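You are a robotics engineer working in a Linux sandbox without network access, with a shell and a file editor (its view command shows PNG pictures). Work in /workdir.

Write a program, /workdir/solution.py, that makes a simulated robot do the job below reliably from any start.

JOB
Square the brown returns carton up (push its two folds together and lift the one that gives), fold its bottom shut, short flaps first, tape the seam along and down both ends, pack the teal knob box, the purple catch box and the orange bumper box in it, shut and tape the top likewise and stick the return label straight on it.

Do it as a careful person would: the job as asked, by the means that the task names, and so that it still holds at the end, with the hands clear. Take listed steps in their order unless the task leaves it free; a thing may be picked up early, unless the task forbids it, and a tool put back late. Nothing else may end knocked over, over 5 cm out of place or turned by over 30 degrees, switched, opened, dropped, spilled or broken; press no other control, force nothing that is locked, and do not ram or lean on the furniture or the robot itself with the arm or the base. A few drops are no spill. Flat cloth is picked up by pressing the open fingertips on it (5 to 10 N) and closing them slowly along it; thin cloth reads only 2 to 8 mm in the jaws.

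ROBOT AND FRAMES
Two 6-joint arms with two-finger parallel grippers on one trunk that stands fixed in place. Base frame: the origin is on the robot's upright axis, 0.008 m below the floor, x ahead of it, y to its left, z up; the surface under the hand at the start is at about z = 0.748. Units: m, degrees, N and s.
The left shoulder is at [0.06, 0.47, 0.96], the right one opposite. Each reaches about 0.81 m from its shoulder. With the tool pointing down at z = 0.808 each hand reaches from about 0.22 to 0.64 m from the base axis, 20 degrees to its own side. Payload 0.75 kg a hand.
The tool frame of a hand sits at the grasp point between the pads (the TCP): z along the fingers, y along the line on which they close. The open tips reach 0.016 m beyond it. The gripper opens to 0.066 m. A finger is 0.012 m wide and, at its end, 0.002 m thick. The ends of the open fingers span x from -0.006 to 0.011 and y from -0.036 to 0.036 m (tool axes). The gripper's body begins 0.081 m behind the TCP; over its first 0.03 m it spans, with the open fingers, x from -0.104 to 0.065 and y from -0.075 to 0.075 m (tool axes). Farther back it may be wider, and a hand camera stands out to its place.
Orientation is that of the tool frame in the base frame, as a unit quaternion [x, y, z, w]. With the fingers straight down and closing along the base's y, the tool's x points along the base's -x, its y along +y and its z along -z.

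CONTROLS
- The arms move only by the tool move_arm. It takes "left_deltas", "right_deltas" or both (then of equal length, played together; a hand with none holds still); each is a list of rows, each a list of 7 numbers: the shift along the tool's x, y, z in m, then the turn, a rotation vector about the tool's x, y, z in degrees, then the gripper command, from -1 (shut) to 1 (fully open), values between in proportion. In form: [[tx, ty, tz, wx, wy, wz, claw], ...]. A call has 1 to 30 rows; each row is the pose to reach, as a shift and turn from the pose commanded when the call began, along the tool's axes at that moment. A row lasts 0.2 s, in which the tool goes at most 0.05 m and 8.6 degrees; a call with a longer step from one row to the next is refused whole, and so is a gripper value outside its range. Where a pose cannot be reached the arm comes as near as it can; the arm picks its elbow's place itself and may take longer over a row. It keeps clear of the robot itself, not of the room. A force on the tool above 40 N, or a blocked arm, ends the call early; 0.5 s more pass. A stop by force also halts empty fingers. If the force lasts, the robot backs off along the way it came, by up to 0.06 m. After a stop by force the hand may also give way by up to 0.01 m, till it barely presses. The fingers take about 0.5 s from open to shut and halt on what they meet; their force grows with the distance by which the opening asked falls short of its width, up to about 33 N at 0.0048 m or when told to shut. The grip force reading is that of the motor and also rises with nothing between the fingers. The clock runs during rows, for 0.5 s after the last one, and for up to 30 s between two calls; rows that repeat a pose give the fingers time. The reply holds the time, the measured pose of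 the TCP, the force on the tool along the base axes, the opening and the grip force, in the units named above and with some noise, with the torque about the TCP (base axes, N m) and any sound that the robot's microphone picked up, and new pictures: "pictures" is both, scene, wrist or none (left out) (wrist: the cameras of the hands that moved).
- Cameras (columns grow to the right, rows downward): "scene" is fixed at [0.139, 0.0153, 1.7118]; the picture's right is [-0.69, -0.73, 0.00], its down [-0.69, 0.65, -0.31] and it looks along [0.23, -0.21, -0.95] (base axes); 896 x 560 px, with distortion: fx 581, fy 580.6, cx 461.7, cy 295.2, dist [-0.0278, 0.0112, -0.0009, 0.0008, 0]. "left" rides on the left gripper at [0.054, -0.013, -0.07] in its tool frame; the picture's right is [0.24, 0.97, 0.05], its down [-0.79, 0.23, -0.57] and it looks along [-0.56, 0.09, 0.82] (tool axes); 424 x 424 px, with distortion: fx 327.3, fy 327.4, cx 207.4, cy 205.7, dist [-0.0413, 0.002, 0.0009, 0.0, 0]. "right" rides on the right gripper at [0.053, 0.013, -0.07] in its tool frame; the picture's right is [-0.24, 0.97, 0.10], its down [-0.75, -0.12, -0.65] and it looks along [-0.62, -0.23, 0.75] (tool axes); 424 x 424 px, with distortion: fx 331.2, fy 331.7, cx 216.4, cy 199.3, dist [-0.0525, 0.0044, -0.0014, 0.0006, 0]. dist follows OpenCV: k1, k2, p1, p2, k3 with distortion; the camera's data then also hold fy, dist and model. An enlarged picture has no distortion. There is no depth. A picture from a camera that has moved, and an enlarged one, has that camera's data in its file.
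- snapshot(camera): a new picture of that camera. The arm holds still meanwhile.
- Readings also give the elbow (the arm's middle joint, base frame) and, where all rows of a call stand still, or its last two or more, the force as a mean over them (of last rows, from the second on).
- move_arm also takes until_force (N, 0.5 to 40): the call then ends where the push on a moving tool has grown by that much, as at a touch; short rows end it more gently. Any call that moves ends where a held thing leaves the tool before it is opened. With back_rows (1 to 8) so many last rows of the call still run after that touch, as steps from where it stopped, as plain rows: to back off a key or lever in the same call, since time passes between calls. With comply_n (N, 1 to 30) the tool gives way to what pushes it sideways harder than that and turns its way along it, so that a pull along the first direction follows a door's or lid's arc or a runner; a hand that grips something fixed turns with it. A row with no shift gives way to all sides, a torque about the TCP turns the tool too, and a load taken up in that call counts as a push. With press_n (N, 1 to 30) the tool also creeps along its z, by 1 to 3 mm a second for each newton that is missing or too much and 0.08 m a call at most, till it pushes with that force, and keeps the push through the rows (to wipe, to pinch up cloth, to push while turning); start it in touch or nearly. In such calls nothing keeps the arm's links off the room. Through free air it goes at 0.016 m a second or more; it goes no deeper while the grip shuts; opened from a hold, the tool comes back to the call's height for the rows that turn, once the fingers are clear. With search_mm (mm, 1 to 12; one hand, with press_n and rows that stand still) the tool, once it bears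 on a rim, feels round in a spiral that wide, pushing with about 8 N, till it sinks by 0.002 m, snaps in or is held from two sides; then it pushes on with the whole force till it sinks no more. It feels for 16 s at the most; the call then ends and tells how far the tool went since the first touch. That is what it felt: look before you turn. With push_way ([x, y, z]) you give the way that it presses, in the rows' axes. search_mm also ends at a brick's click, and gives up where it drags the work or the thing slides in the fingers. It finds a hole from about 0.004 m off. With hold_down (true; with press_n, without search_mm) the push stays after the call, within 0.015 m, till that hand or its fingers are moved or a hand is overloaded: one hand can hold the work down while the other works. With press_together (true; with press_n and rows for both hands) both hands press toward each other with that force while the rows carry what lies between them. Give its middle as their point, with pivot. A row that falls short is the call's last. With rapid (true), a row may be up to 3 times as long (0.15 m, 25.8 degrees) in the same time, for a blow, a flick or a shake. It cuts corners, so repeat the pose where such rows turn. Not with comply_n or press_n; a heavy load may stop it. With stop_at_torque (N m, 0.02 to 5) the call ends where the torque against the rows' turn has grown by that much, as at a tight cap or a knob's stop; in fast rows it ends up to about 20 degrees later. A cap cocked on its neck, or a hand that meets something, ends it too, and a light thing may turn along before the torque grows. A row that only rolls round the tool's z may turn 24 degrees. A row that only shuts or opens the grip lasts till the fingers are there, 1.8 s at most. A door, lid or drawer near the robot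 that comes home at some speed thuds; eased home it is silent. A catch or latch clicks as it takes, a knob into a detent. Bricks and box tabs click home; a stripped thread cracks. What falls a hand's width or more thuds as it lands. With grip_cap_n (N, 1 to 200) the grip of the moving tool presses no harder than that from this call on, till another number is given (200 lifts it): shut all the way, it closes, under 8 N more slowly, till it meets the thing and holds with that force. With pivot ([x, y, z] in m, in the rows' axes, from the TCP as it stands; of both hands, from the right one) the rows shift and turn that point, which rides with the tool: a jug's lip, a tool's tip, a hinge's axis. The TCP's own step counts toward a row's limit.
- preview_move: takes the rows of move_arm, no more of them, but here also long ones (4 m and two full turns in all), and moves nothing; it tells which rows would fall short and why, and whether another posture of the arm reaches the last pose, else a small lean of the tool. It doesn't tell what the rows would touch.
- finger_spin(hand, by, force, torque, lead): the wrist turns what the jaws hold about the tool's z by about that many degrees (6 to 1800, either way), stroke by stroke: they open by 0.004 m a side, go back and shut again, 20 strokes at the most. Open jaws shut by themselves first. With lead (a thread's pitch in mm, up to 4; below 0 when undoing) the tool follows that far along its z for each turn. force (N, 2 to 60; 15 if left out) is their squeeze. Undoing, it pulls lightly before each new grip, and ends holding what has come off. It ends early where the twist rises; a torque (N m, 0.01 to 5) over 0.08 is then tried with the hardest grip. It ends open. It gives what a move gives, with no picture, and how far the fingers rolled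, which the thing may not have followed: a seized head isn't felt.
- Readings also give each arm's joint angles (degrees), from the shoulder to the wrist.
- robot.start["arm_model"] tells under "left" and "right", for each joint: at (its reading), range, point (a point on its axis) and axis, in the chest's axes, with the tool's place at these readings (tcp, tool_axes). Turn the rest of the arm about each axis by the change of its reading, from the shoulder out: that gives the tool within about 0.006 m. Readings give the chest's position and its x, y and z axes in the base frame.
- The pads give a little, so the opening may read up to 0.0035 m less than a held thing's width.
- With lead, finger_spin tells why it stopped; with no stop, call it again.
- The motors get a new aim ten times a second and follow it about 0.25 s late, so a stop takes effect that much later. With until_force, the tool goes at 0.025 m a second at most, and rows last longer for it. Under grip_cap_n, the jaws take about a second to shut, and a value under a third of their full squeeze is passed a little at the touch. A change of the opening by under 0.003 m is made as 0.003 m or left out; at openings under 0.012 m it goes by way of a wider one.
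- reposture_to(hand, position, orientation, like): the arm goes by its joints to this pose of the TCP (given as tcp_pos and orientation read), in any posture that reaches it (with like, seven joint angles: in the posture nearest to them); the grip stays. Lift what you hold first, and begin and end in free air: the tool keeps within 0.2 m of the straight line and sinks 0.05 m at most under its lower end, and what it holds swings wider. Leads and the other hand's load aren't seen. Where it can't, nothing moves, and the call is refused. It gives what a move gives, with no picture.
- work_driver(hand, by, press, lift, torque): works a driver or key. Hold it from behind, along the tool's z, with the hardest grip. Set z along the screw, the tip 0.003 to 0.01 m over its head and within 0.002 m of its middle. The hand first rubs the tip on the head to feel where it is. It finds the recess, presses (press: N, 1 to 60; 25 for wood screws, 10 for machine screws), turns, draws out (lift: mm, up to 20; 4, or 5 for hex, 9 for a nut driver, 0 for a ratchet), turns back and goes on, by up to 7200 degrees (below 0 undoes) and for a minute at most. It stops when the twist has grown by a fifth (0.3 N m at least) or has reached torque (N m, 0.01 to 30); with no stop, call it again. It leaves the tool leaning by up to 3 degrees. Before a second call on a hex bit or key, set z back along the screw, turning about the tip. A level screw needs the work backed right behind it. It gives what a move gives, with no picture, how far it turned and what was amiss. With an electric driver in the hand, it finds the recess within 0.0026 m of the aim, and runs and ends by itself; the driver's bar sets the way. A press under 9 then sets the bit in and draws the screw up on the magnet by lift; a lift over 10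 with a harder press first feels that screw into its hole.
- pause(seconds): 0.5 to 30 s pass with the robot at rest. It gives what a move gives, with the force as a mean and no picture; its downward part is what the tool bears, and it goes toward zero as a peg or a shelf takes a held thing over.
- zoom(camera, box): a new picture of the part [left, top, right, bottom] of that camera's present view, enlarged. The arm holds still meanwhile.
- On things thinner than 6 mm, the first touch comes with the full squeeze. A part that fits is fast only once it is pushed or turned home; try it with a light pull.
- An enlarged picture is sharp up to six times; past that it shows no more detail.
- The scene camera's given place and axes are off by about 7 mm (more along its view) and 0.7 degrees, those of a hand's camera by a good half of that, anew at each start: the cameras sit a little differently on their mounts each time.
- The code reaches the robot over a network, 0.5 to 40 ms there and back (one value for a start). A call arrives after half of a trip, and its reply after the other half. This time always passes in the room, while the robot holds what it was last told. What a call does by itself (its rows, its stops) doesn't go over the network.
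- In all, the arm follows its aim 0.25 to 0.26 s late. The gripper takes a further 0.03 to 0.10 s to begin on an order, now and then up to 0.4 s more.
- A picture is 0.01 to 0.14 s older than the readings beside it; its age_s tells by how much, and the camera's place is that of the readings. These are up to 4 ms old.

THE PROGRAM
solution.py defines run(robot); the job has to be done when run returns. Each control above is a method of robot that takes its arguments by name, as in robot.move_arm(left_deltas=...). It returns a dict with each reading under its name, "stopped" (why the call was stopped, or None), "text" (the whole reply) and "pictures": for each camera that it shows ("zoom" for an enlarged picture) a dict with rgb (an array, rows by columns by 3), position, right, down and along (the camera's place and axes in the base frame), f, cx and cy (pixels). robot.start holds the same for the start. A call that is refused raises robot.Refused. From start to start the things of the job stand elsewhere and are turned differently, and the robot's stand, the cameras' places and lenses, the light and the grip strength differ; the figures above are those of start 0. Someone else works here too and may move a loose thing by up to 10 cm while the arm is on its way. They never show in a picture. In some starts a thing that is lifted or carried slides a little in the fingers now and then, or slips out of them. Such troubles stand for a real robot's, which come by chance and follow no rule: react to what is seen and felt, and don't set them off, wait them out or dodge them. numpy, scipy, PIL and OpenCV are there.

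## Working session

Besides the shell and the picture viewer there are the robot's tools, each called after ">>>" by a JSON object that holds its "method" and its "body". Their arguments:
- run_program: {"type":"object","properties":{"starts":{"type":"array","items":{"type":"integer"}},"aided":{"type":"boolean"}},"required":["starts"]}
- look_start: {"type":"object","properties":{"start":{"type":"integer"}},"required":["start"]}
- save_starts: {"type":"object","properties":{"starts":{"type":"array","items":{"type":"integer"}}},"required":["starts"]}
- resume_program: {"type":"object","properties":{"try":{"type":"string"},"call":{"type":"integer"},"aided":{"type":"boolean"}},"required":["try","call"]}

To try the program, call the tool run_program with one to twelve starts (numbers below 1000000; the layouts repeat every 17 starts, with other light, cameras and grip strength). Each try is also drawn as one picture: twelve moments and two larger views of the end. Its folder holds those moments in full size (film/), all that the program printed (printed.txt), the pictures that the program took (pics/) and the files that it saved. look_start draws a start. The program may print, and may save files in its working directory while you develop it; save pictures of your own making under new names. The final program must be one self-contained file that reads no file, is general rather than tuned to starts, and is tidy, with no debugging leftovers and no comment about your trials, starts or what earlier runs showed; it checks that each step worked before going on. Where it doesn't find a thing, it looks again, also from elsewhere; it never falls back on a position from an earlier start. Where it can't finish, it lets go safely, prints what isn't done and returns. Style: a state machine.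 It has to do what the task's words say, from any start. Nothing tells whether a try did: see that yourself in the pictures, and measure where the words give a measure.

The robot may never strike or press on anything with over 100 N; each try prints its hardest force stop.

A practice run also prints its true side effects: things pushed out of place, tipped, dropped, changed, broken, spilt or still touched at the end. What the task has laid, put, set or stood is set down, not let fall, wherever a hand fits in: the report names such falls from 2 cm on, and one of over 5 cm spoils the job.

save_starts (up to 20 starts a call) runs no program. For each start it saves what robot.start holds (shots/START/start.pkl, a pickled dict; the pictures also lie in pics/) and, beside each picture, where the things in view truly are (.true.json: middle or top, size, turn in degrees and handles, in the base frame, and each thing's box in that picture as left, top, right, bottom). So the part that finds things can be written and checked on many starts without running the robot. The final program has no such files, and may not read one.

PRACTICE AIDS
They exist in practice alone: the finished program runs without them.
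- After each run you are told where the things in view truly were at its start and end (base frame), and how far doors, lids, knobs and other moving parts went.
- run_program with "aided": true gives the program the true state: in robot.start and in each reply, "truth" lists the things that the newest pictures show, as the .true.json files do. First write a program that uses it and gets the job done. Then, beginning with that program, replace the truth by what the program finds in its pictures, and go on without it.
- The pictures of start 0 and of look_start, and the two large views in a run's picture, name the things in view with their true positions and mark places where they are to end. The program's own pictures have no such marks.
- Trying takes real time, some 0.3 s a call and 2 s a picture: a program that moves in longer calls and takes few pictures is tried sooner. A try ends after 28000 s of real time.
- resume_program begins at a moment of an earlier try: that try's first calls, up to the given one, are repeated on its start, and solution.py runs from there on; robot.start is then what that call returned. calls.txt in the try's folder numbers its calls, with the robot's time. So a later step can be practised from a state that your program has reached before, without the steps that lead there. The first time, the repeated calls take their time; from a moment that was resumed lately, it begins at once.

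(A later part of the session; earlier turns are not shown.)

>>> {"method": "run_program", "body": {"starts": [797,798,799,800,801,802,804,806,808,809,810,812]}}

```text
start 797: the program ran to its end; ended at 1475 s after 685 calls; force stops 0; side effects: none; picture: runs/110_start797/film.png
truly, at the start (base frame, m): brown returns carton middle [0.355, -0.209, 0.735], turned -89.0 degrees; teal knob box middle [0.283, -0.061, 0.752], turned -6.0 degrees; brown returns carton inside top [0.31, -0.21, 0.812], turned -89.0 degrees; purple catch box middle [0.351, 0.066, 0.751], turned 96.0 degrees; orange bumper box middle [0.232, 0.035, 0.749], turned 102.0 degrees; return label middle [0.474, 0.025, 0.808], turned -89.0 degrees; brown returns carton back top flap middle [0.448, -0.356, 0.744], turned to 0.0 degrees (shut 90.0, open 0.0); brown returns carton back wall middle [0.359, -0.358, 0.744], turned to 178.0 degrees (shut 90.0, open 0.0); brown returns carton front top flap middle [0.444, -0.206, 0.735], turned to 0.0 degrees (shut 90.0, open 0.0); carton leaflet middle [0.661, -0.276, 0.866], turned -89.0 degrees; brown returns carton left top flap middle [0.439, -0.171, 0.742], turned to 0.0 degrees (shut 90.0, open 0.0); brown returns carton left wall middle [0.354, -0.173, 0.742], turned to 2.0 degrees (shut 90.0, open 0.0); brown returns carton back bottom flap middle [0.27, -0.361, 0.744], turned to 0.0 degrees (shut 90.0, open 0.0); label feeder middle [0.5, 0.025, 0.771], turned -89.0 degrees; brown returns carton front bottom flap middle [0.266, -0.211, 0.735], turned to 0.0 degrees (shut 90.0, open 0.0); brown returns carton left bottom flap middle [0.269, -0.176, 0.742], turned to 0.0 degrees (shut 90.0, open 0.0)
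truly, at the end (base frame, m): brown returns carton middle [0.417, -0.091, 0.786], turned -35.0 degrees; return label middle [0.392, -0.129, 0.838], turned -126.0 degrees; locking bar middle [0.237, 0.554, 0.743], turned -85.0 degrees; red tape gun middle [0.39, -0.569, 0.762], turned 35.0 degrees; plain stile middle [0.367, 0.292, 0.743], turned -179.0 degrees; door panel middle [0.26, 0.189, 0.748], turned 1.0 degrees; brown returns carton back wall middle [0.331, -0.219, 0.786], turned to 91.4 degrees (shut 90.0, open 0.0); brown returns carton back top flap middle [0.353, -0.187, 0.836], turned to 90.2 degrees (shut 90.0, open 0.0); door panel middle [0.4, 0.201, 0.748], turned 2.0 degrees; brown returns carton right top flap middle [0.434, -0.198, 0.83], turned to 93.9 degrees (shut 90.0, open 0.0); door leaflet middle [0.639, 0.544, 0.866], turned -89.0 degrees
truly, parts that move: brown returns carton back top flap turns from 90 (shut) to 0 (open) degrees: 0 at the start, -6.9 to 90.6 on the way, 90.2 at the end; brown returns carton back wall turns from 90 (shut) to 0 (open) degrees: 178 at the start, 45 to 178 on the way, 91.4 at the end; brown returns carton front top flap turns from 90 (shut) to 0 (open) degrees: 0 at the start, -1.6 to 90.5 on the way, 90 at the end; brown returns carton left top flap turns from 90 (shut) to 0 (open) degrees: 0 at the start, -5.7 to 137.1 on the way, 89.9 at the end; brown returns carton left wall turns from 90 (shut) to 0 (open) degrees: 2 at the start, 2 to 135 on the way, 88.6 at the end; brown returns carton back bottom flap turns from 90 (shut) to 0 (open) degrees: 0 at the start, -4.3 to 90.6 on the way, 90 at the end; brown returns carton front bottom flap turns from 90 (shut) to 0 (open) degrees: 0 at the start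, 0 to 90.7 on the way, 90 at the end; brown returns carton left bottom flap turns from 90 (shut) to 0 (open) degrees: 0 at the start, 0 to 165.8 on the way, 89.7 at the end
Setback in CHECK_TAPE: some tape is missing

start 798: the program ran to its end; ended at 1506 s after 705 calls; force stops 0; side effects: none; picture: runs/110_start798/film.png
truly, at the start (base frame, m): brown returns carton middle [0.386, -0.131, 0.734], turned -92.0 degrees; teal knob box middle [0.36, 0.196, 0.751], turned -174.0 degrees; brown returns carton inside top [0.341, -0.129, 0.81], turned -92.0 degrees; purple catch box middle [0.487, 0.065, 0.75], turned -75.0 degrees; orange bumper box middle [0.358, 0.101, 0.748], turned -2.0 degrees; return label middle [0.621, 0.108, 0.807], turned -99.0 degrees; brown returns carton back wall middle [0.381, -0.281, 0.743], turned to 178.0 degrees (shut 90.0, open 0.0); brown returns carton back bottom flap middle [0.293, -0.278, 0.743], turned to 0.0 degrees (shut 90.0, open 0.0); brown returns carton left wall middle [0.387, -0.096, 0.74], turned to 2.0 degrees (shut 90.0, open 0.0); brown returns carton front bottom flap middle [0.297, -0.128, 0.734], turned to 0.0 degrees (shut 90.0, open 0.0); brown returns carton left bottom flap middle [0.302, -0.093, 0.74], turned to 0.0 degrees (shut 90.0, open 0.0); brown returns carton back top flap middle [0.47, -0.283, 0.743], turned to 0.0 degrees (shut 90.0, open 0.0); brown returns carton front top flap middle [0.475, -0.133, 0.734], turned to 0.0 degrees (shut 90.0, open 0.0); brown returns carton left top flap middle [0.472, -0.098, 0.74], turned to 0.0 degrees (shut 90.0, open 0.0); door panel middle [0.386, 0.292, 0.747], turned -2.0 degrees; red tape gun middle [0.463, -0.461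, 0.761], turned -4.0 degrees
truly, at the end (base frame, m): brown returns carton middle [0.427, -0.107, 0.784], turned -36.0 degrees; return label middle [0.397, -0.142, 0.837], turned -129.0 degrees; locking bar middle [0.374, 0.612, 0.742], turned -87.0 degrees; door panel middle [0.386, 0.292, 0.747], turned -2.0 degrees; red tape gun middle [0.466, -0.463, 0.761], turned -2.0 degrees; plain stile middle [0.5, 0.387, 0.741], turned 178.0 degrees; brown returns carton back wall middle [0.337, -0.232, 0.784], turned to 91.1 degrees (shut 90.0, open 0.0); brown returns carton back top flap middle [0.36, -0.201, 0.835], turned to 90.4 degrees (shut 90.0, open 0.0); brown returns carton right top flap middle [0.441, -0.214, 0.827], turned to 96.0 degrees (shut 90.0, open 0.0); door panel middle [0.556, 0.287, 0.747], turned -14.0 degrees
truly, parts that move: brown returns carton back wall turns from 90 (shut) to 0 (open) degrees: 178 at the start, 45 to 178 on the way, 91.1 at the end; brown returns carton back bottom flap turns from 90 (shut) to 0 (open) degrees: 0 at the start, -7.5 to 90.3 on the way, 90 at the end; brown returns carton left wall turns from 90 (shut) to 0 (open) degrees: 2 at the start, 2 to 135 on the way, 88.9 at the end; brown returns carton front bottom flap turns from 90 (shut) to 0 (open) degrees: 0 at the start, -0.3 to 91.1 on the way, 90 at the end; brown returns carton left bottom flap turns from 90 (shut) to 0 (open) degrees: 0 at the start, 0 to 122.3 on the way, 89.7 at the end; brown returns carton back top flap turns from 90 (shut) to 0 (open) degrees: 0 at the start, -2.6 to 90.6 on the way, 90.4 at the end; brown returns carton front top flap turns from 90 (shut) to 0 (open) degrees: 0 at the start, -1.7 to 90.8 on the way, 90.1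 at the end; brown returns carton left top flap turns from 90 (shut) to 0 (open) degrees: 0 at the start, -3.4 to 162.7 on the way, 93.4 at the end
Setback in CHECK_TAPE: some tape is missing
Setback in CHECK_TAPE: some tape is missing

start 799: the program ran to its end; ended at 709 s after 367 calls; force stops 0; side effects: the hand isn't clear of w carton; picture: runs/110_start799/film.png
truly, at the start (base frame, m): brown returns carton middle [0.357, -0.201, 0.75], turned -76.0 degrees; teal knob box middle [0.276, 0.021, 0.766], turned 25.0 degrees; brown returns carton inside top [0.313, -0.212, 0.826], turned -76.0 degrees; purple catch box middle [0.389, 0.064, 0.765], turned 85.0 degrees; orange bumper box middle [0.256, 0.129, 0.763], turned 48.0 degrees; return label middle [0.53, 0.081, 0.823], turned -108.0 degrees; brown returns carton back top flap middle [0.479, -0.325, 0.759], turned to 0.0 degrees (shut 90.0, open 0.0); brown returns carton back wall middle [0.393, -0.346, 0.759], turned to 178.0 degrees (shut 90.0, open 0.0); brown returns carton back bottom flap middle [0.307, -0.368, 0.759], turned to 0.0 degrees (shut 90.0, open 0.0); red tape gun middle [0.535, -0.559, 0.777], turned 21.0 degrees; carton leaflet middle [0.675, -0.238, 0.88], turned -84.0 degrees; door panel middle [0.395, 0.228, 0.763], turned 4.0 degrees; door panel middle [0.26, 0.218, 0.763], turned 4.0 degrees; label feeder middle [0.554, 0.073, 0.785], turned -108.0 degrees; brown returns carton front top flap middle [0.443, -0.179, 0.75], turned to 0.0 degrees (shut 90.0, open 0.0); brown returns carton left top flap middle [0.43, -0.146, 0.756], turned to 0.0 degrees (shut 90.0, open 0.0)
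truly, at the end (base frame, m): brown returns carton middle [0.409, -0.153, 0.8], turned -37.0 degrees; teal knob box middle [0.308, -0.027, 0.766], turned 28.0 degrees; brown returns carton inside top [0.363, -0.215, 0.756], turned -37.0 degrees; purple catch box middle [0.389, 0.064, 0.765], turned 85.0 degrees; orange bumper box middle [0.256, 0.129, 0.763], turned 48.0 degrees; return label middle [0.53, 0.081, 0.823], turned -108.0 degrees; brown returns carton left top flap middle [0.275, -0.148, 0.885], turned to 0.0 degrees (shut 90.0, open 0.0); brown returns carton left wall middle [0.275, -0.148, 0.8], turned to 89.1 degrees (shut 90.0, open 0.0); brown returns carton left bottom flap middle [0.305, -0.17, 0.755], turned to 92.5 degrees (shut 90.0, open 0.0); brown returns carton front top flap middle [0.409, -0.154, 0.889], turned to 1.5 degrees (shut 90.0, open 0.0); brown returns carton front bottom flap middle [0.386, -0.184, 0.75], turned to 90.4 degrees (shut 90.0, open 0.0); brown returns carton back bottom flap middle [0.341, -0.247, 0.75], turned to 90.3 degrees (shut 90.0, open 0.0); brown returns carton back top flap middle [0.319, -0.277, 0.889], turned to 0.8 degrees (shut 90.0, open 0.0); brown returns carton back wall middle [0.318, -0.277, 0.8], turned to 90.9 degrees (shut 90.0, open 0.0); brown returns carton right bottom flap middle [0.422, -0.26, 0.755], turned to 91.6 degrees (shut 90.0, open 0.0); door panel middle [0.26, 0.218, 0.763], turned 4.0 degrees
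truly, parts that move: brown returns carton back top flap turns from 90 (shut) to 0 (open) degrees: 0 at the start, -2.8 to 7.4 on the way, 0.8 at the end; brown returns carton back wall turns from 90 (shut) to 0 (open) degrees: 178 at the start, 45 to 178 on the way, 90.9 at the end; brown returns carton back bottom flap turns from 90 (shut) to 0 (open) degrees: 0 at the start, -5.8 to 90.7 on the way, 90.3 at the end; brown returns carton front top flap turns from 90 (shut) to 0 (open) degrees: 0 at the start, -1.9 to 6.9 on the way, 1.5 at the end; brown returns carton left top flap turns from 90 (shut) to 0 (open) degrees: 0 at the start, 0 to 0 on the way, 0 at the end; brown returns carton front bottom flap turns from 90 (shut) to 0 (open) degrees: 0 at the start, -0.2 to 90.7 on the way, 90.4 at the end; brown returns carton left wall turns from 90 (shut) to 0 (open) degrees: 2 at the start, 2 to 135 on the way, 89.1 at the end; brown returns carton left bottom flap turns from 90 (shut) to 0 (open) degrees: 0 at the start, 0 to 162.5 on the way, 92.5 at the end
Setback in PACK: the teal knob box has come to lie out of the right hand's reach
Setback in RECOVER: a move is beyond the right arm's reach
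Setback in RECOVER: a move is beyond the right arm's reach
Setback in RECOVER: a move is beyond the right arm's reach
Setback in RECOVER: a move is beyond the right arm's reach
Setback in RECOVER: a move is beyond the right arm's reach
Setback in RECOVER: a move is beyond the right arm's reach
Setback in RECOVER: a move is beyond the right arm's reach
Setback in RECOVER: a move is beyond the right arm's reach
Setback in RECOVER: a move is beyond the right arm's reach
Setback in RECOVER: a move is beyond the right arm's reach
Setback in RECOVER: a move is beyond the right arm's reach
Setback in RECOVER: a move is beyond the right arm's reach
Setback in RECOVER: a move is beyond the right arm's reach
Setback in RECOVER: a move is beyond the right arm's reach
Setback in RECOVER: a move is beyond the right arm's reach
Setback in RECOVER: a move is beyond the right arm's reach
Setback in RECOVER: a move is beyond the right arm's reach
Setback in RECOVER: a move is beyond the right arm's reach
Setback in RECOVER: a move is beyond the right arm's reach
Not done: packing the teal knob box, packing the purple catch box, packing the orange bumper box, taping the top shut, sticking the return label on straight

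start 800: the program ran to its end; ended at 1359 s after 648 calls; force stops 0; side effects: none; picture: runs/110_start800/film.png
truly, at the start (base frame, m): brown returns carton middle [0.461, -0.157, 0.735], turned -94.0 degrees; teal knob box middle [0.489, 0.078, 0.751], turned -168.0 degrees; brown returns carton inside top [0.416, -0.154, 0.811], turned -94.0 degrees; purple catch box middle [0.43, 0.146, 0.75], turned -5.0 degrees; orange bumper box middle [0.489, -0.01, 0.748], turned -168.0 degrees; return label middle [0.6, 0.065, 0.808], turned -94.0 degrees; door panel middle [0.401, 0.247, 0.748], turned -4.0 degrees; brown returns carton left bottom flap middle [0.378, -0.117, 0.741], turned to 0.0 degrees (shut 90.0, open 0.0); brown returns carton front bottom flap middle [0.372, -0.152, 0.735], turned to 0.0 degrees (shut 90.0, open 0.0); brown returns carton left wall middle [0.463, -0.122, 0.741], turned to 2.0 degrees (shut 90.0, open 0.0); door panel middle [0.537, 0.239, 0.748], turned -4.0 degrees; brown returns carton back bottom flap middle [0.363, -0.301, 0.744], turned to 0.0 degrees (shut 90.0, open 0.0); label feeder middle [0.626, 0.063, 0.77], turned -94.0 degrees; brown returns carton back wall middle [0.452, -0.307, 0.744], turned to 178.0 degrees (shut 90.0, open 0.0); brown returns carton left top flap middle [0.548, -0.127, 0.741], turned to 0.0 degrees (shut 90.0, open 0.0); brown returns carton front top flap middle [0.55, -0.163, 0.735], turned to 0.0 degrees (shut 90.0, open 0.0)
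truly, at the end (base frame, m): brown returns carton middle [0.45, -0.138, 0.785], turned -40.0 degrees; return label middle [0.42, -0.171, 0.838], turned -132.0 degrees; brown returns carton back top flap middle [0.376, -0.227, 0.836], turned to 90.4 degrees (shut 90.0, open 0.0); brown returns carton back wall middle [0.351, -0.256, 0.785], turned to 90.2 degrees (shut 90.0, open 0.0); red tape gun middle [0.462, -0.522, 0.762], turned 1.0 degrees; brown returns carton right top flap middle [0.457, -0.245, 0.83], turned to 93.3 degrees (shut 90.0, open 0.0); brown returns carton right wall middle [0.486, -0.269, 0.785], turned to 89.9 degrees (shut 90.0, open 0.0); brown returns carton left top flap middle [0.345, -0.149, 0.831], turned to 91.3 degrees (shut 90.0, open 0.0); door panel middle [0.401, 0.247, 0.748], turned -4.0 degrees; brown returns carton front top flap middle [0.426, -0.167, 0.836], turned to 90.2 degrees (shut 90.0, open 0.0); plain stile middle [0.517, 0.34, 0.742], turned 176.0 degrees; brown returns carton left wall middle [0.315, -0.125, 0.785], turned to 89.8 degrees (shut 90.0, open 0.0)
truly, parts that move: brown returns carton left bottom flap turns from 90 (shut) to 0 (open) degrees: 0 at the start, 0 to 157.1 on the way, 89.7 at the end; brown returns carton front bottom flap turns from 90 (shut) to 0 (open) degrees: 0 at the start, 0 to 90.6 on the way, 90 at the end; brown returns carton left wall turns from 90 (shut) to 0 (open) degrees: 2 at the start, 2 to 135 on the way, 89.8 at the end; brown returns carton back bottom flap turns from 90 (shut) to 0 (open) degrees: 0 at the start, -6.2 to 90.6 on the way, 90 at the end; brown returns carton back wall turns from 90 (shut) to 0 (open) degrees: 178 at the start, 45 to 178 on the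 way, 90.2 at the end; brown returns carton left top flap turns from 90 (shut) to 0 (open) degrees: 0 at the start, -1.5 to 155.9 on the way, 91.3 at the end; brown returns carton front top flap turns from 90 (shut) to 0 (open) degrees: 0 at the start, -1.9 to 90.6 on the way, 90.2 at the end; brown returns carton back top flap turns from 90 (shut) to 0 (open) degrees: 0 at the start, -2.7 to 90.8 on the way, 90.4 at the end
Setback in CHECK_TAPE: some tape is missing

start 801: the program ran to its end; ended at 1435 s after 669 calls; force stops 0; side effects: none; picture: runs/110_start801/film.png
truly, at the start (base frame, m): brown returns carton middle [0.443, 0.002, 0.745], turned -88.0 degrees; teal knob box middle [0.247, 0.131, 0.761], turned -127.0 degrees; brown returns carton inside top [0.398, 0.0, 0.822], turned -88.0 degrees; purple catch box middle [0.381, 0.179, 0.76], turned -142.0 degrees; orange bumper box middle [0.232, 0.265, 0.758], turned 21.0 degrees; return label middle [0.503, 0.23, 0.818], turned -66.0 degrees; brown returns carton back bottom flap middle [0.359, -0.151, 0.754], turned to 0.0 degrees (shut 90.0, open 0.0); brown returns carton front bottom flap middle [0.354, -0.001, 0.745], turned to 0.0 degrees (shut 90.0, open 0.0); brown returns carton left bottom flap middle [0.357, 0.034, 0.752], turned to 0.0 degrees (shut 90.0, open 0.0); brown returns carton back wall middle [0.448, -0.148, 0.754], turned to 178.0 degrees (shut 90.0, open 0.0); brown returns carton left wall middle [0.441, 0.037, 0.752], turned to 2.0 degrees (shut 90.0, open 0.0); brown returns carton back top flap middle [0.536, -0.145, 0.754], turned to 0.0 degrees (shut 90.0, open 0.0); brown returns carton front top flap middle [0.531, 0.005, 0.745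], turned to 0.0 degrees (shut 90.0, open 0.0); brown returns carton left top flap middle [0.526, 0.04, 0.752], turned to 0.0 degrees (shut 90.0, open 0.0); label feeder middle [0.527, 0.24, 0.781], turned -66.0 degrees; door panel middle [0.395, 0.372, 0.758], turned 7.0 degrees
truly, at the end (base frame, m): brown returns carton middle [0.418, -0.093, 0.796], turned -26.0 degrees; return label middle [0.397, -0.132, 0.848], turned -117.0 degrees; plain stile middle [0.342, 0.469, 0.753], turned -172.0 degrees; door panel middle [0.252, 0.357, 0.758], turned 10.0 degrees; door panel middle [0.395, 0.372, 0.758], turned 7.0 degrees; brown returns carton back top flap middle [0.371, -0.198, 0.846], turned to 90.3 degrees (shut 90.0, open 0.0); red tape gun middle [0.468, -0.43, 0.772], turned 15.0 degrees; brown returns carton back wall middle [0.354, -0.232, 0.796], turned to 91.4 degrees (shut 90.0, open 0.0); press-in hinge middle [0.521, 0.408, 0.779], turned -41.0 degrees; brown returns carton right top flap middle [0.452, -0.196, 0.839], turned to 95.6 degrees (shut 90.0, open 0.0); brown returns carton left top flap middle [0.32, -0.13, 0.841], turned to 91.9 degrees (shut 90.0, open 0.0); brown returns carton front top flap middle [0.402, -0.127, 0.846], turned to 90.3 degrees (shut 90.0, open 0.0); brown returns carton right wall middle [0.487, -0.212, 0.796], turned to 88.6 degrees (shut 90.0, open 0.0); label feeder middle [0.527, 0.24, 0.781], turned -66.0 degrees; brown returns carton left wall middle [0.286, -0.114, 0.796], turned to 88.6 degrees (shut 90.0, open 0.0)
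truly, parts that move: brown returns carton back bottom flap turns from 90 (shut) to 0 (open) degrees: 0 at the start, -10.1 to 90.5 on the way, 90 at the end; brown returns carton front bottom flap turns from 90 (shut) to 0 (open) degrees: 0 at the start, -2.4 to 90.5 on the way, 90 at the end; brown returns carton left bottom flap turns from 90 (shut) to 0 (open) degrees: 0 at the start, 0 to 156.3 on the way, 89.7 at the end; brown returns carton back wall turns from 90 (shut) to 0 (open) degrees: 178 at the start, 45 to 178 on the way, 91.4 at the end; brown returns carton left wall turns from 90 (shut) to 0 (open) degrees: 2 at the start, 2 to 135 on the way, 88.6 at the end; brown returns carton back top flap turns from 90 (shut) to 0 (open) degrees: 0 at the start, -2.8 to 90.6 on the way, 90.3 at the end; brown returns carton front top flap turns from 90 (shut) to 0 (open) degrees: 0 at the start, -2.1 to 90.8 on the way, 90.3 at the end; brown returns carton left top flap turns from 90 (shut) to 0 (open) degrees: 0 at the start, -1.8 to 158.7 on the way, 91.9 at the end
Setback in CHECK_TAPE: some tape is missing

start 802: the program ran to its end; ended at 1320 s after 591 calls; force stops 0; side effects: none; picture: runs/110_start802/film.png
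truly, at the start (base frame, m): brown returns carton middle [0.32, -0.1, 0.743], turned -77.0 degrees; teal knob box middle [0.303, 0.136, 0.759], turned 157.0 degrees; brown returns carton inside top [0.276, -0.11, 0.82], turned -77.0 degrees; purple catch box middle [0.405, 0.107, 0.758], turned 60.0 degrees; orange bumper box middle [0.362, 0.21, 0.756], turned 170.0 degrees; return label middle [0.514, 0.079, 0.816], turned -92.0 degrees; brown returns carton left top flap middle [0.395, -0.047, 0.75], turned to 0.0 degrees (shut 90.0, open 0.0); brown returns carton left wall middle [0.312, -0.066, 0.75], turned to 2.0 degrees (shut 90.0, open 0.0); door panel middle [0.322, 0.286, 0.756], turned -5.0 degrees; label feeder middle [0.54, 0.079, 0.779], turned -92.0 degrees; door panel middle [0.457, 0.273, 0.756], turned -5.0 degrees; brown returns carton front top flap middle [0.406, -0.08, 0.743], turned to 0.0 degrees (shut 90.0, open 0.0); brown returns carton left bottom flap middle [0.229, -0.085, 0.75], turned to 0.0 degrees (shut 90.0, open 0.0); brown returns carton front bottom flap middle [0.233, -0.12, 0.743], turned to 0.0 degrees (shut 90.0, open 0.0); brown returns carton back wall middle [0.353, -0.246, 0.752], turned to 178.0 degrees (shut 90.0, open 0.0); brown returns carton back top flap middle [0.44, -0.226, 0.752], turned to 0.0 degrees (shut 90.0, open 0.0)
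truly, at the end (base frame, m): brown returns carton middle [0.422, -0.103, 0.794], turned -35.0 degrees; return label middle [0.392, -0.138, 0.846], turned -128.0 degrees; red tape gun middle [0.356, -0.467, 0.77], turned 46.0 degrees; door panel middle [0.322, 0.286, 0.756], turned -5.0 degrees; locking bar middle [0.343, 0.648, 0.75], turned -88.0 degrees; plain stile middle [0.463, 0.353, 0.751], turned 174.0 degrees; door panel middle [0.457, 0.273, 0.756], turned -5.0 degrees; brown returns carton back wall middle [0.334, -0.229, 0.794], turned to 90.1 degrees (shut 90.0, open 0.0); brown returns carton back top flap middle [0.355, -0.198, 0.844], turned to 90.4 degrees (shut 90.0, open 0.0); brown returns carton right top flap middle [0.438, -0.208, 0.838], turned to 93.5 degrees (shut 90.0, open 0.0)
truly, parts that move: brown returns carton left top flap turns from 90 (shut) to 0 (open) degrees: 0 at the start, -1.5 to 156.7 on the way, 91.7 at the end; brown returns carton left wall turns from 90 (shut) to 0 (open) degrees: 2 at the start, 2 to 135 on the way, 89.9 at the end; brown returns carton front top flap turns from 90 (shut) to 0 (open) degrees: 0 at the start, -1.6 to 90.4 on the way, 90.3 at the end; brown returns carton left bottom flap turns from 90 (shut) to 0 (open) degrees: 0 at the start, 0 to 155.9 on the way, 89.7 at the end; brown returns carton front bottom flap turns from 90 (shut) to 0 (open) degrees: 0 at the start, -6.3 to 90.5 on the way, 90 at the end; brown returns carton back wall turns from 90 (shut) to 0 (open) degrees: 178 at the start, 45 to 178 on the way, 90.1 at the end; brown returns carton back top flap turns from 90 (shut) to 0 (open) degrees: 0 at the start, -2.6 to 90.5 on the way, 90.4 at the end; brown returns carton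 back bottom flap turns from 90 (shut) to 0 (open) degrees: 0 at the start, -8.7 to 90.6 on the way, 90 at the end

start 804: the program ran to its end; ended at 1360 s after 628 calls; force stops 0; side effects: none; picture: runs/110_start804/film.png
truly, at the start (base frame, m): brown returns carton middle [0.453, -0.269, 0.737], turned -94.0 degrees; teal knob box middle [0.331, -0.033, 0.754], turned -3.0 degrees; brown returns carton inside top [0.409, -0.266, 0.814], turned -94.0 degrees; purple catch box middle [0.469, 0.028, 0.753], turned 57.0 degrees; orange bumper box middle [0.331, 0.08, 0.751], turned 60.0 degrees; return label middle [0.586, -0.016, 0.81], turned -82.0 degrees; door panel middle [0.372, 0.175, 0.75], turned -17.0 degrees; brown returns carton front bottom flap middle [0.365, -0.263, 0.737], turned to 0.0 degrees (shut 90.0, open 0.0); brown returns carton back bottom flap middle [0.354, -0.412, 0.746], turned to 0.0 degrees (shut 90.0, open 0.0); brown returns carton left bottom flap middle [0.371, -0.228, 0.743], turned to 0.0 degrees (shut 90.0, open 0.0); brown returns carton back wall middle [0.442, -0.419, 0.746], turned to 178.0 degrees (shut 90.0, open 0.0); brown returns carton left wall middle [0.456, -0.234, 0.743], turned to 2.0 degrees (shut 90.0, open 0.0); door panel middle [0.515, 0.164, 0.75], turned -5.0 degrees; brown returns carton front top flap middle [0.542, -0.275, 0.737], turned to 0.0 degrees (shut 90.0, open 0.0); brown returns carton left top flap middle [0.54, -0.24, 0.743], turned to 0.0 degrees (shut 90.0, open 0.0); brown returns carton back top flap middle [0.531, -0.425, 0.746], turned to 0.0 degrees (shut 90.0, open 0.0)
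truly, at the end (base frame, m): brown returns carton middle [0.419, -0.096, 0.787], turned -36.0 degrees; return label middle [0.391, -0.133, 0.84], turned -127.0 degrees; locking bar middle [0.366, 0.486, 0.744], turned -103.0 degrees; red tape gun middle [0.435, -0.623, 0.764], turned 27.0 degrees; brown returns carton back wall middle [0.332, -0.223, 0.788], turned to 91.4 degrees (shut 90.0, open 0.0); plain stile middle [0.499, 0.266, 0.744], turned 175.0 degrees; brown returns carton back top flap middle [0.354, -0.192, 0.838], turned to 90.3 degrees (shut 90.0, open 0.0); door panel middle [0.372, 0.175, 0.75], turned -17.0 degrees; brown returns carton right top flap middle [0.435, -0.203, 0.831], turned to 94.5 degrees (shut 90.0, open 0.0)
truly, parts that move: brown returns carton front bottom flap turns from 90 (shut) to 0 (open) degrees: 0 at the start, -2.4 to 90.6 on the way, 90 at the end; brown returns carton back bottom flap turns from 90 (shut) to 0 (open) degrees: 0 at the start, -5.6 to 90.4 on the way, 90 at the end; brown returns carton left bottom flap turns from 90 (shut) to 0 (open) degrees: 0 at the start, 0 to 164.8 on the way, 89.7 at the end; brown returns carton back wall turns from 90 (shut) to 0 (open) degrees: 178 at the start, 45 to 178 on the way, 91.4 at the end; brown returns carton left wall turns from 90 (shut) to 0 (open) degrees: 2 at the start, 2 to 135 on the way, 88.6 at the end; brown returns carton front top flap turns from 90 (shut) to 0 (open) degrees: 0 at the start, -3.6 to 90.4 on the way, 90.3 at the end; brown returns carton left top flap turns from 90 (shut) to 0 (open) degrees: 0 at the start, -4.9 to 136.3 on the way, 90 at the end; brown returns carton back top flap turns from 90 (shut) to 0 (open) degrees: 0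 at the start, -3.4 to 90.5 on the way, 90.3 at the end
Setback in CREASE_SHORT: a short flap has sprung back
Setback in PACK: a place is beyond the right arm's reach

start 806: the program ran to its end; ended at 1765 s after 881 calls; force stops 0; side effects: none; picture: runs/110_start806/film.png
truly, at the start (base frame, m): brown returns carton middle [0.413, -0.122, 0.738], turned -74.0 degrees; teal knob box middle [0.402, 0.063, 0.754], turned 118.0 degrees; brown returns carton inside top [0.371, -0.135, 0.815], turned -74.0 degrees; purple catch box middle [0.505, 0.095, 0.753], turned -105.0 degrees; orange bumper box middle [0.451, 0.188, 0.751], turned -95.0 degrees; return label middle [0.665, 0.141, 0.812], turned -98.0 degrees; brown returns carton left bottom flap middle [0.322, -0.113, 0.745], turned to 0.0 degrees (shut 90.0, open 0.0); brown returns carton front bottom flap middle [0.328, -0.148, 0.738], turned to 0.0 degrees (shut 90.0, open 0.0); brown returns carton left wall middle [0.403, -0.089, 0.745], turned to 2.0 degrees (shut 90.0, open 0.0); brown returns carton back bottom flap middle [0.371, -0.291, 0.747], turned to 0.0 degrees (shut 90.0, open 0.0); door panel middle [0.425, 0.292, 0.752], turned -2.0 degrees; brown returns carton left top flap middle [0.485, -0.065, 0.745], turned to 0.0 degrees (shut 90.0, open 0.0); brown returns carton back wall middle [0.456, -0.266, 0.747], turned to 178.0 degrees (shut 90.0, open 0.0); brown returns carton front top flap middle [0.499, -0.097, 0.738], turned to 0.0 degrees (shut 90.0, open 0.0); brown returns carton back top flap middle [0.541, -0.241, 0.747], turned to 0.0 degrees (shut 90.0, open 0.0); door panel middle [0.57, 0.275, 0.752], turned -16.0 degrees
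truly, at the end (base frame, m): brown returns carton middle [0.464, -0.115, 0.789], turned -39.0 degrees; return label middle [0.433, -0.15, 0.841], turned -130.0 degrees; brown returns carton back top flap middle [0.393, -0.207, 0.839], turned to 90.2 degrees (shut 90.0, open 0.0); brown returns carton back wall middle [0.369, -0.236, 0.789], turned to 91.1 degrees (shut 90.0, open 0.0); red tape gun middle [0.489, -0.476, 0.765], turned 45.0 degrees; door panel middle [0.425, 0.292, 0.752], turned -2.0 degrees; brown returns carton right top flap middle [0.473, -0.223, 0.833], turned to 93.7 degrees (shut 90.0, open 0.0); brown returns carton right wall middle [0.503, -0.246, 0.789], turned to 88.9 degrees (shut 90.0, open 0.0); brown returns carton left top flap middle [0.359, -0.129, 0.836], turned to 90.0 degrees (shut 90.0, open 0.0); brown returns carton front top flap middle [0.44, -0.145, 0.839], turned to 90.3 degrees (shut 90.0, open 0.0); brown returns carton back bottom flap middle [0.393, -0.207, 0.738], turned to 90.0 degrees (shut 90.0, open 0.0); brown returns carton left wall middle [0.329, -0.105, 0.789], turned to 88.9 degrees (shut 90.0, open 0.0)
truly, parts that move: brown returns carton left bottom flap turns from 90 (shut) to 0 (open) degrees: 0 at the start, -1.5 to 137.7 on the way, 89.7 at the end; brown returns carton front bottom flap turns from 90 (shut) to 0 (open) degrees: 0 at the start, -2.2 to 90.9 on the way, 90 at the end; brown returns carton left wall turns from 90 (shut) to 0 (open) degrees: 2 at the start, 2 to 135 on the way, 88.9 at the end; brown returns carton back bottom flap turns from 90 (shut) to 0 (open) degrees: 0 at the start, -5.7 to 90.3 on the way, 90 at the end; brown returns carton left top flap turns from 90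 (shut) to 0 (open) degrees: 0 at the start, -0.5 to 123 on the way, 90 at the end; brown returns carton back wall turns from 90 (shut) to 0 (open) degrees: 178 at the start, 45 to 178 on the way, 91.1 at the end; brown returns carton front top flap turns from 90 (shut) to 0 (open) degrees: 0 at the start, -14.4 to 90.4 on the way, 90.3 at the end; brown returns carton back top flap turns from 90 (shut) to 0 (open) degrees: 0 at the start, -22.8 to 90.5 on the way, 90.2 at the end
Setback in CHECK_TAPE: some tape is missing
Setback in FOLD_SHORT: a short flap is caught
Setback in FOLD_LONG: a flap has sprung back
Setback in FOLD_LONG: a flap has sprung back
Setback in FOLD_LONG: a flap has sprung back
Setback in FOLD_LONG: a flap has sprung back
Setback in FOLD_LONG: a flap has sprung back
Setback in FOLD_LONG: a flap has sprung back

start 808: the program ran to its end; ended at 1636 s after 716 calls; force stops 0; side effects: none; picture: runs/110_start808/film.png
truly, at the start (base frame, m): brown returns carton middle [0.319, -0.143, 0.752], turned -79.0 degrees; teal knob box middle [0.265, 0.038, 0.768], turned 31.0 degrees; brown returns carton inside top [0.275, -0.151, 0.828], turned -79.0 degrees; purple catch box middle [0.44, 0.148, 0.767], turned -107.0 degrees; orange bumper box middle [0.31, 0.184, 0.765], turned -117.0 degrees; return label middle [0.561, 0.104, 0.825], turned -99.0 degrees; brown returns carton left wall middle [0.312, -0.109, 0.758], turned to 2.0 degrees (shut 90.0, open 0.0); brown returns carton left bottom flap middle [0.229, -0.124, 0.758], turned to 0.0 degrees (shut 90.0, open 0.0); brown returns carton front bottom flap middle [0.232, -0.16, 0.752], turned to 0.0 degrees (shut 90.0, open 0.0); brown returns carton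 left top flap middle [0.396, -0.093, 0.758], turned to 0.0 degrees (shut 90.0, open 0.0); brown returns carton front top flap middle [0.406, -0.126, 0.752], turned to 0.0 degrees (shut 90.0, open 0.0); brown returns carton back wall middle [0.347, -0.29, 0.761], turned to 178.0 degrees (shut 90.0, open 0.0); brown returns carton back bottom flap middle [0.26, -0.307, 0.761], turned to 0.0 degrees (shut 90.0, open 0.0); brown returns carton back top flap middle [0.434, -0.274, 0.761], turned to 0.0 degrees (shut 90.0, open 0.0); label feeder middle [0.587, 0.1, 0.787], turned -99.0 degrees; door panel middle [0.321, 0.315, 0.765], turned -19.0 degrees
truly, at the end (base frame, m): brown returns carton middle [0.409, -0.097, 0.802], turned -36.0 degrees; return label middle [0.383, -0.135, 0.855], turned -126.0 degrees; red tape gun middle [0.387, -0.495, 0.779], turned 36.0 degrees; brown returns carton back top flap middle [0.345, -0.193, 0.853], turned to 90.4 degrees (shut 90.0, open 0.0); brown returns carton back wall middle [0.323, -0.224, 0.802], turned to 92.0 degrees (shut 90.0, open 0.0); brown returns carton right top flap middle [0.425, -0.205, 0.846], turned to 94.0 degrees (shut 90.0, open 0.0); brown returns carton right wall middle [0.457, -0.226, 0.802], turned to 88.0 degrees (shut 90.0, open 0.0); brown returns carton left top flap middle [0.307, -0.117, 0.848], turned to 91.4 degrees (shut 90.0, open 0.0); brown returns carton front top flap middle [0.387, -0.128, 0.853], turned to 90.3 degrees (shut 90.0, open 0.0); brown returns carton left wall middle [0.275, -0.095, 0.802], turned to 88.0 degrees (shut 90.0, open 0.0)
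truly, parts that move: brown returns carton left wall turns from 90 (shut) to 0 (open) degrees: 2 at the start, 2 to 135 on the way, 88 at the end; brown returns carton left bottom flap turns from 90 (shut) to 0 (open) degrees: 0 at the start, 0 to 158 on the way, 89.7 at the end; brown returns carton front bottom flap turns from 90 (shut) to 0 (open) degrees: 0 at the start, -8.1 to 90.5 on the way, 90 at the end; brown returns carton left top flap turns from 90 (shut) to 0 (open) degrees: 0 at the start, -2.8 to 160.4 on the way, 91.4 at the end; brown returns carton front top flap turns from 90 (shut) to 0 (open) degrees: 0 at the start, -1.3 to 90.6 on the way, 90.3 at the end; brown returns carton back wall turns from 90 (shut) to 0 (open) degrees: 178 at the start, 45 to 178 on the way, 92 at the end; brown returns carton back bottom flap turns from 90 (shut) to 0 (open) degrees: 0 at the start, -11.4 to 90.4 on the way, 90 at the end; brown returns carton back top flap turns from 90 (shut) to 0 (open) degrees: 0 at the start, -2.5 to 90.5 on the way, 90.4 at the end
Setback in PACK: the move was stopped: stopped in row 5 (right hand): the held thing left the tool; the commanded pose is now the measured one
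Setback in CHECK_TAPE: some tape is missing

start 809: the program ran to its end; ended at 1757 s after 880 calls; force stops 0; side effects: none; picture: runs/110_start809/film.png
truly, at the start (base frame, m): brown returns carton middle [0.531, -0.137, 0.748], turned -105.0 degrees; teal knob box middle [0.402, 0.041, 0.764], turned 4.0 degrees; brown returns carton inside top [0.488, -0.126, 0.825], turned -105.0 degrees; purple catch box middle [0.544, 0.079, 0.763], turned -52.0 degrees; orange bumper box middle [0.406, 0.161, 0.761], turned -22.0 degrees; return label middle [0.656, 0.113, 0.822], turned -89.0 degrees; brown returns carton back bottom flap middle [0.406, -0.259, 0.758], turned to 0.0 degrees (shut 90.0, open 0.0); brown returns carton front bottom flap middle [0.445, -0.114, 0.748], turned to 0.0 degrees (shut 90.0, open 0.0); brown returns carton left bottom flap middle [0.458, -0.081, 0.755], turned to 0.0 degrees (shut 90.0, open 0.0); brown returns carton back wall middle [0.492, -0.282, 0.758], turned to 178.0 degrees (shut 90.0, open 0.0); brown returns carton left wall middle [0.54, -0.103, 0.755], turned to 2.0 degrees (shut 90.0, open 0.0); door panel middle [0.396, 0.278, 0.762], turned -9.0 degrees; brown returns carton left top flap middle [0.622, -0.126, 0.755], turned to 0.0 degrees (shut 90.0, open 0.0); brown returns carton back top flap middle [0.577, -0.305, 0.758], turned to 0.0 degrees (shut 90.0, open 0.0); brown returns carton front top flap middle [0.617, -0.16, 0.748], turned to 0.0 degrees (shut 90.0, open 0.0); door panel middle [0.546, 0.284, 0.762], turned 4.0 degrees
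truly, at the end (base frame, m): brown returns carton middle [0.485, -0.104, 0.799], turned -39.0 degrees; return label middle [0.457, -0.14, 0.852], turned -130.0 degrees; door panel middle [0.396, 0.278, 0.762], turned -9.0 degrees; brown returns carton back top flap middle [0.414, -0.196, 0.85], turned to 90.3 degrees (shut 90.0, open 0.0); brown returns carton back wall middle [0.39, -0.225, 0.799], turned to 91.4 degrees (shut 90.0, open 0.0); plain stile middle [0.507, 0.386, 0.757], turned -177.0 degrees; brown returns carton right top flap middle [0.494, -0.212, 0.843], turned to 94.3 degrees (shut 90.0, open 0.0); red tape gun middle [0.565, -0.502, 0.776], turned 8.0 degrees; brown returns carton left top flap middle [0.381, -0.118, 0.846], turned to 90.0 degrees (shut 90.0, open 0.0); brown returns carton right wall middle [0.524, -0.236, 0.799], turned to 88.6 degrees (shut 90.0, open 0.0); brown returns carton front top flap middle [0.461, -0.134, 0.85], turned to 90.3 degrees (shut 90.0, open 0.0); door panel middle [0.546, 0.284, 0.762], turned 4.0 degrees
truly, parts that move: brown returns carton back bottom flap turns from 90 (shut) to 0 (open) degrees: 0 at the start, -3.6 to 91.2 on the way, 90 at the end; brown returns carton front bottom flap turns from 90 (shut) to 0 (open) degrees: 0 at the start, -2.3 to 91 on the way, 90 at the end; brown returns carton left bottom flap turns from 90 (shut) to 0 (open) degrees: 0 at the start, 0 to 161.5 on the way, 89.7 at the end; brown returns carton back wall turns from 90 (shut) to 0 (open) degrees: 178 at the start, 45 to 178 on the way, 91.4 at the end; brown returns carton left wall turns from 90 (shut) to 0 (open) degrees: 2 at the start, 2 to 135 on the way, 88.6 at the end; brown returns carton left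 top flap turns from 90 (shut) to 0 (open) degrees: 0 at the start, 0 to 145.9 on the way, 90 at the end; brown returns carton back top flap turns from 90 (shut) to 0 (open) degrees: 0 at the start, -2.9 to 90.5 on the way, 90.3 at the end; brown returns carton front top flap turns from 90 (shut) to 0 (open) degrees: 0 at the start, -2.2 to 90.6 on the way, 90.3 at the end
Setback in CREASE_SHORT: a short flap has sprung back
Setback in TAPE: the tape has not taken
Setback in CHECK_TAPE: some tape is missing
Setback in PACK: the move was stopped: stopped in row 6 (right hand): the held thing left the tool; the commanded pose is now the measured one

start 810: the program ran to its end; ended at 1380 s after 641 calls; force stops 0; side effects: none; picture: runs/110_start810/film.png
truly, at the start (base frame, m): brown returns carton middle [0.408, -0.138, 0.744], turned -84.0 degrees; teal knob box middle [0.297, 0.094, 0.76], turned 6.0 degrees; brown returns carton inside top [0.364, -0.143, 0.821], turned -84.0 degrees; purple catch box middle [0.41, 0.083, 0.759], turned -66.0 degrees; orange bumper box middle [0.362, 0.172, 0.757], turned 0.0 degrees; return label middle [0.521, 0.112, 0.817], turned -82.0 degrees; brown returns carton front bottom flap middle [0.32, -0.148, 0.744], turned to 0.0 degrees (shut 90.0, open 0.0); brown returns carton left wall middle [0.404, -0.103, 0.75], turned to 2.0 degrees (shut 90.0, open 0.0); brown returns carton left bottom flap middle [0.32, -0.112, 0.75], turned to 0.0 degrees (shut 90.0, open 0.0); brown returns carton back wall middle [0.424, -0.287, 0.753], turned to 178.0 degrees (shut 90.0, open 0.0); brown returns carton back bottom flap middle [0.335, -0.297, 0.753], turned to 0.0 degrees (shut 90.0, open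 0.0); brown returns carton left top flap middle [0.489, -0.095, 0.75], turned to 0.0 degrees (shut 90.0, open 0.0); brown returns carton front top flap middle [0.496, -0.129, 0.744], turned to 0.0 degrees (shut 90.0, open 0.0); brown returns carton back top flap middle [0.512, -0.278, 0.753], turned to 0.0 degrees (shut 90.0, open 0.0); carton leaflet middle [0.674, -0.266, 0.875], turned -92.0 degrees; door panel middle [0.331, 0.259, 0.757], turned -4.0 degrees
truly, at the end (base frame, m): brown returns carton middle [0.413, -0.109, 0.794], turned -35.0 degrees; return label middle [0.387, -0.146, 0.847], turned -125.0 degrees; red tape gun middle [0.38, -0.468, 0.771], turned -23.0 degrees; plain stile middle [0.408, 0.373, 0.752], turned 177.0 degrees; locking bar middle [0.345, 0.625, 0.751], turned -87.0 degrees; door panel middle [0.331, 0.259, 0.757], turned -4.0 degrees; door panel middle [0.459, 0.253, 0.757], turned 7.0 degrees; brown returns carton back wall middle [0.328, -0.237, 0.795], turned to 91.2 degrees (shut 90.0, open 0.0); brown returns carton back top flap middle [0.349, -0.206, 0.845], turned to 90.4 degrees (shut 90.0, open 0.0); brown returns carton right top flap middle [0.431, -0.216, 0.838], turned to 94.4 degrees (shut 90.0, open 0.0); brown returns carton right wall middle [0.462, -0.237, 0.795], turned to 88.8 degrees (shut 90.0, open 0.0)
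truly, parts that move: brown returns carton front bottom flap turns from 90 (shut) to 0 (open) degrees: 0 at the start, 0 to 90.9 on the way, 90 at the end; brown returns carton left wall turns from 90 (shut) to 0 (open) degrees: 2 at the start, 2 to 135 on the way, 88.8 at the end; brown returns carton left bottom flap turns from 90 (shut) to 0 (open) degrees: 0 at the start, 0 to 164.5 on the way, 89.7 at the end; brown returns carton back wall turns from 90 (shut) to 0 (open) degrees: 178 at the start, 45 to 178 on the way, 91.2 at the end; brown returns carton back bottom flap turns from 90 (shut) to 0 (open) degrees: 0 at the start, -3.8 to 90.6 on the way, 90 at the end; brown returns carton left top flap turns from 90 (shut) to 0 (open) degrees: 0 at the start, -0.6 to 159.1 on the way, 91.9 at the end; brown returns carton front top flap turns from 90 (shut) to 0 (open) degrees: 0 at the start, -1 to 90.8 on the way, 90.1 at the end; brown returns carton back top flap turns from 90 (shut) to 0 (open) degrees: 0 at the start, -2.5 to 90.6 on the way, 90.4 at the end
Setback in CHECK_TAPE: some tape is missing

start 812: the program ran to its end; ended at 1282 s after 581 calls; force stops 0; side effects: none; picture: runs/110_start812/film.png
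truly, at the start (base frame, m): brown returns carton middle [0.429, -0.13, 0.74], turned -95.0 degrees; teal knob box middle [0.383, 0.149, 0.757], turned -165.0 degrees; brown returns carton inside top [0.385, -0.127, 0.816], turned -95.0 degrees; purple catch box middle [0.495, 0.078, 0.756], turned -95.0 degrees; orange bumper box middle [0.374, 0.044, 0.754], turned 146.0 degrees; return label middle [0.609, 0.075, 0.813], turned -86.0 degrees; brown returns carton back bottom flap middle [0.328, -0.272, 0.749], turned to 0.0 degrees (shut 90.0, open 0.0); brown returns carton back wall middle [0.417, -0.28, 0.749], turned to 178.0 degrees (shut 90.0, open 0.0); brown returns carton front bottom flap middle [0.341, -0.123, 0.74], turned to 0.0 degrees (shut 90.0, open 0.0); brown returns carton left bottom flap middle [0.348, -0.088, 0.746], turned to 0.0 degrees (shut 90.0, open 0.0); brown returns carton left wall middle [0.432, -0.095, 0.746], turned to 2.0 degrees (shut 90.0, open 0.0); door panel middle [0.387, 0.247, 0.753], turned 9.0 degrees; brown returns carton back top flap middle [0.505, -0.287, 0.749], turned to 0.0 degrees (shut 90.0, open 0.0); brown returns carton front top flap middle [0.518, -0.138, 0.74], turned to 0.0 degrees (shut 90.0, open 0.0); brown returns carton left top flap middle [0.517, -0.103, 0.746], turned to 0.0 degrees (shut 90.0, open 0.0); door panel middle [0.528, 0.264, 0.753], turned 4.0 degrees
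truly, at the end (base frame, m): brown returns carton middle [0.46, -0.099, 0.79], turned -36.0 degrees; return label middle [0.431, -0.135, 0.843], turned -128.0 degrees; red tape gun middle [0.492, -0.489, 0.767], turned 48.0 degrees; brown returns carton back top flap middle [0.393, -0.194, 0.841], turned to 90.4 degrees (shut 90.0, open 0.0); brown returns carton back wall middle [0.37, -0.224, 0.79], turned to 90.8 degrees (shut 90.0, open 0.0); door panel middle [0.387, 0.247, 0.753], turned 9.0 degrees; plain stile middle [0.508, 0.356, 0.747], turned 179.0 degrees; brown returns carton right top flap middle [0.474, -0.206, 0.834], turned to 94.0 degrees (shut 90.0, open 0.0); brown returns carton left top flap middle [0.356, -0.118, 0.836], turned to 91.4 degrees (shut 90.0, open 0.0); brown returns carton right wall middle [0.505, -0.228, 0.79], turned to 89.2 degrees (shut 90.0, open 0.0); brown returns carton front top flap middle [0.437, -0.13, 0.841], turned to 90.2 degrees (shut 90.0, open 0.0); door panel middle [0.528, 0.264, 0.753], turned 4.0 degrees
truly, parts that move: brown returns carton back bottom flap turns from 90 (shut) to 0 (open) degrees: 0 at the start, -6 to 90.4 on the way, 90 at the end; brown returns carton back wall turns from 90 (shut) to 0 (open) degrees: 178 at the start, 45 to 178 on the way, 90.8 at the end; brown returns carton front bottom flap turns from 90 (shut) to 0 (open) degrees: 0 at the start, -2.4 to 90.6 on the way, 90 at the end; brown returns carton left bottom flap turns from 90 (shut) to 0 (open) degrees: 0 at the start, 0 to 157.6 on the way, 89.7 at the end; brown returns carton left wall turns from 90 (shut) to 0 (open) degrees: 2 at the start, 2 to 135 on the way, 89.2 at the end; brown returns carton back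 top flap turns from 90 (shut) to 0 (open) degrees: 0 at the start, -6.7 to 90.6 on the way, 90.4 at the end; brown returns carton front top flap turns from 90 (shut) to 0 (open) degrees: 0 at the start, -0.5 to 90.6 on the way, 90.2 at the end; brown returns carton left top flap turns from 90 (shut) to 0 (open) degrees: 0 at the start, -5.4 to 156 on the way, 91.4 at the end
```

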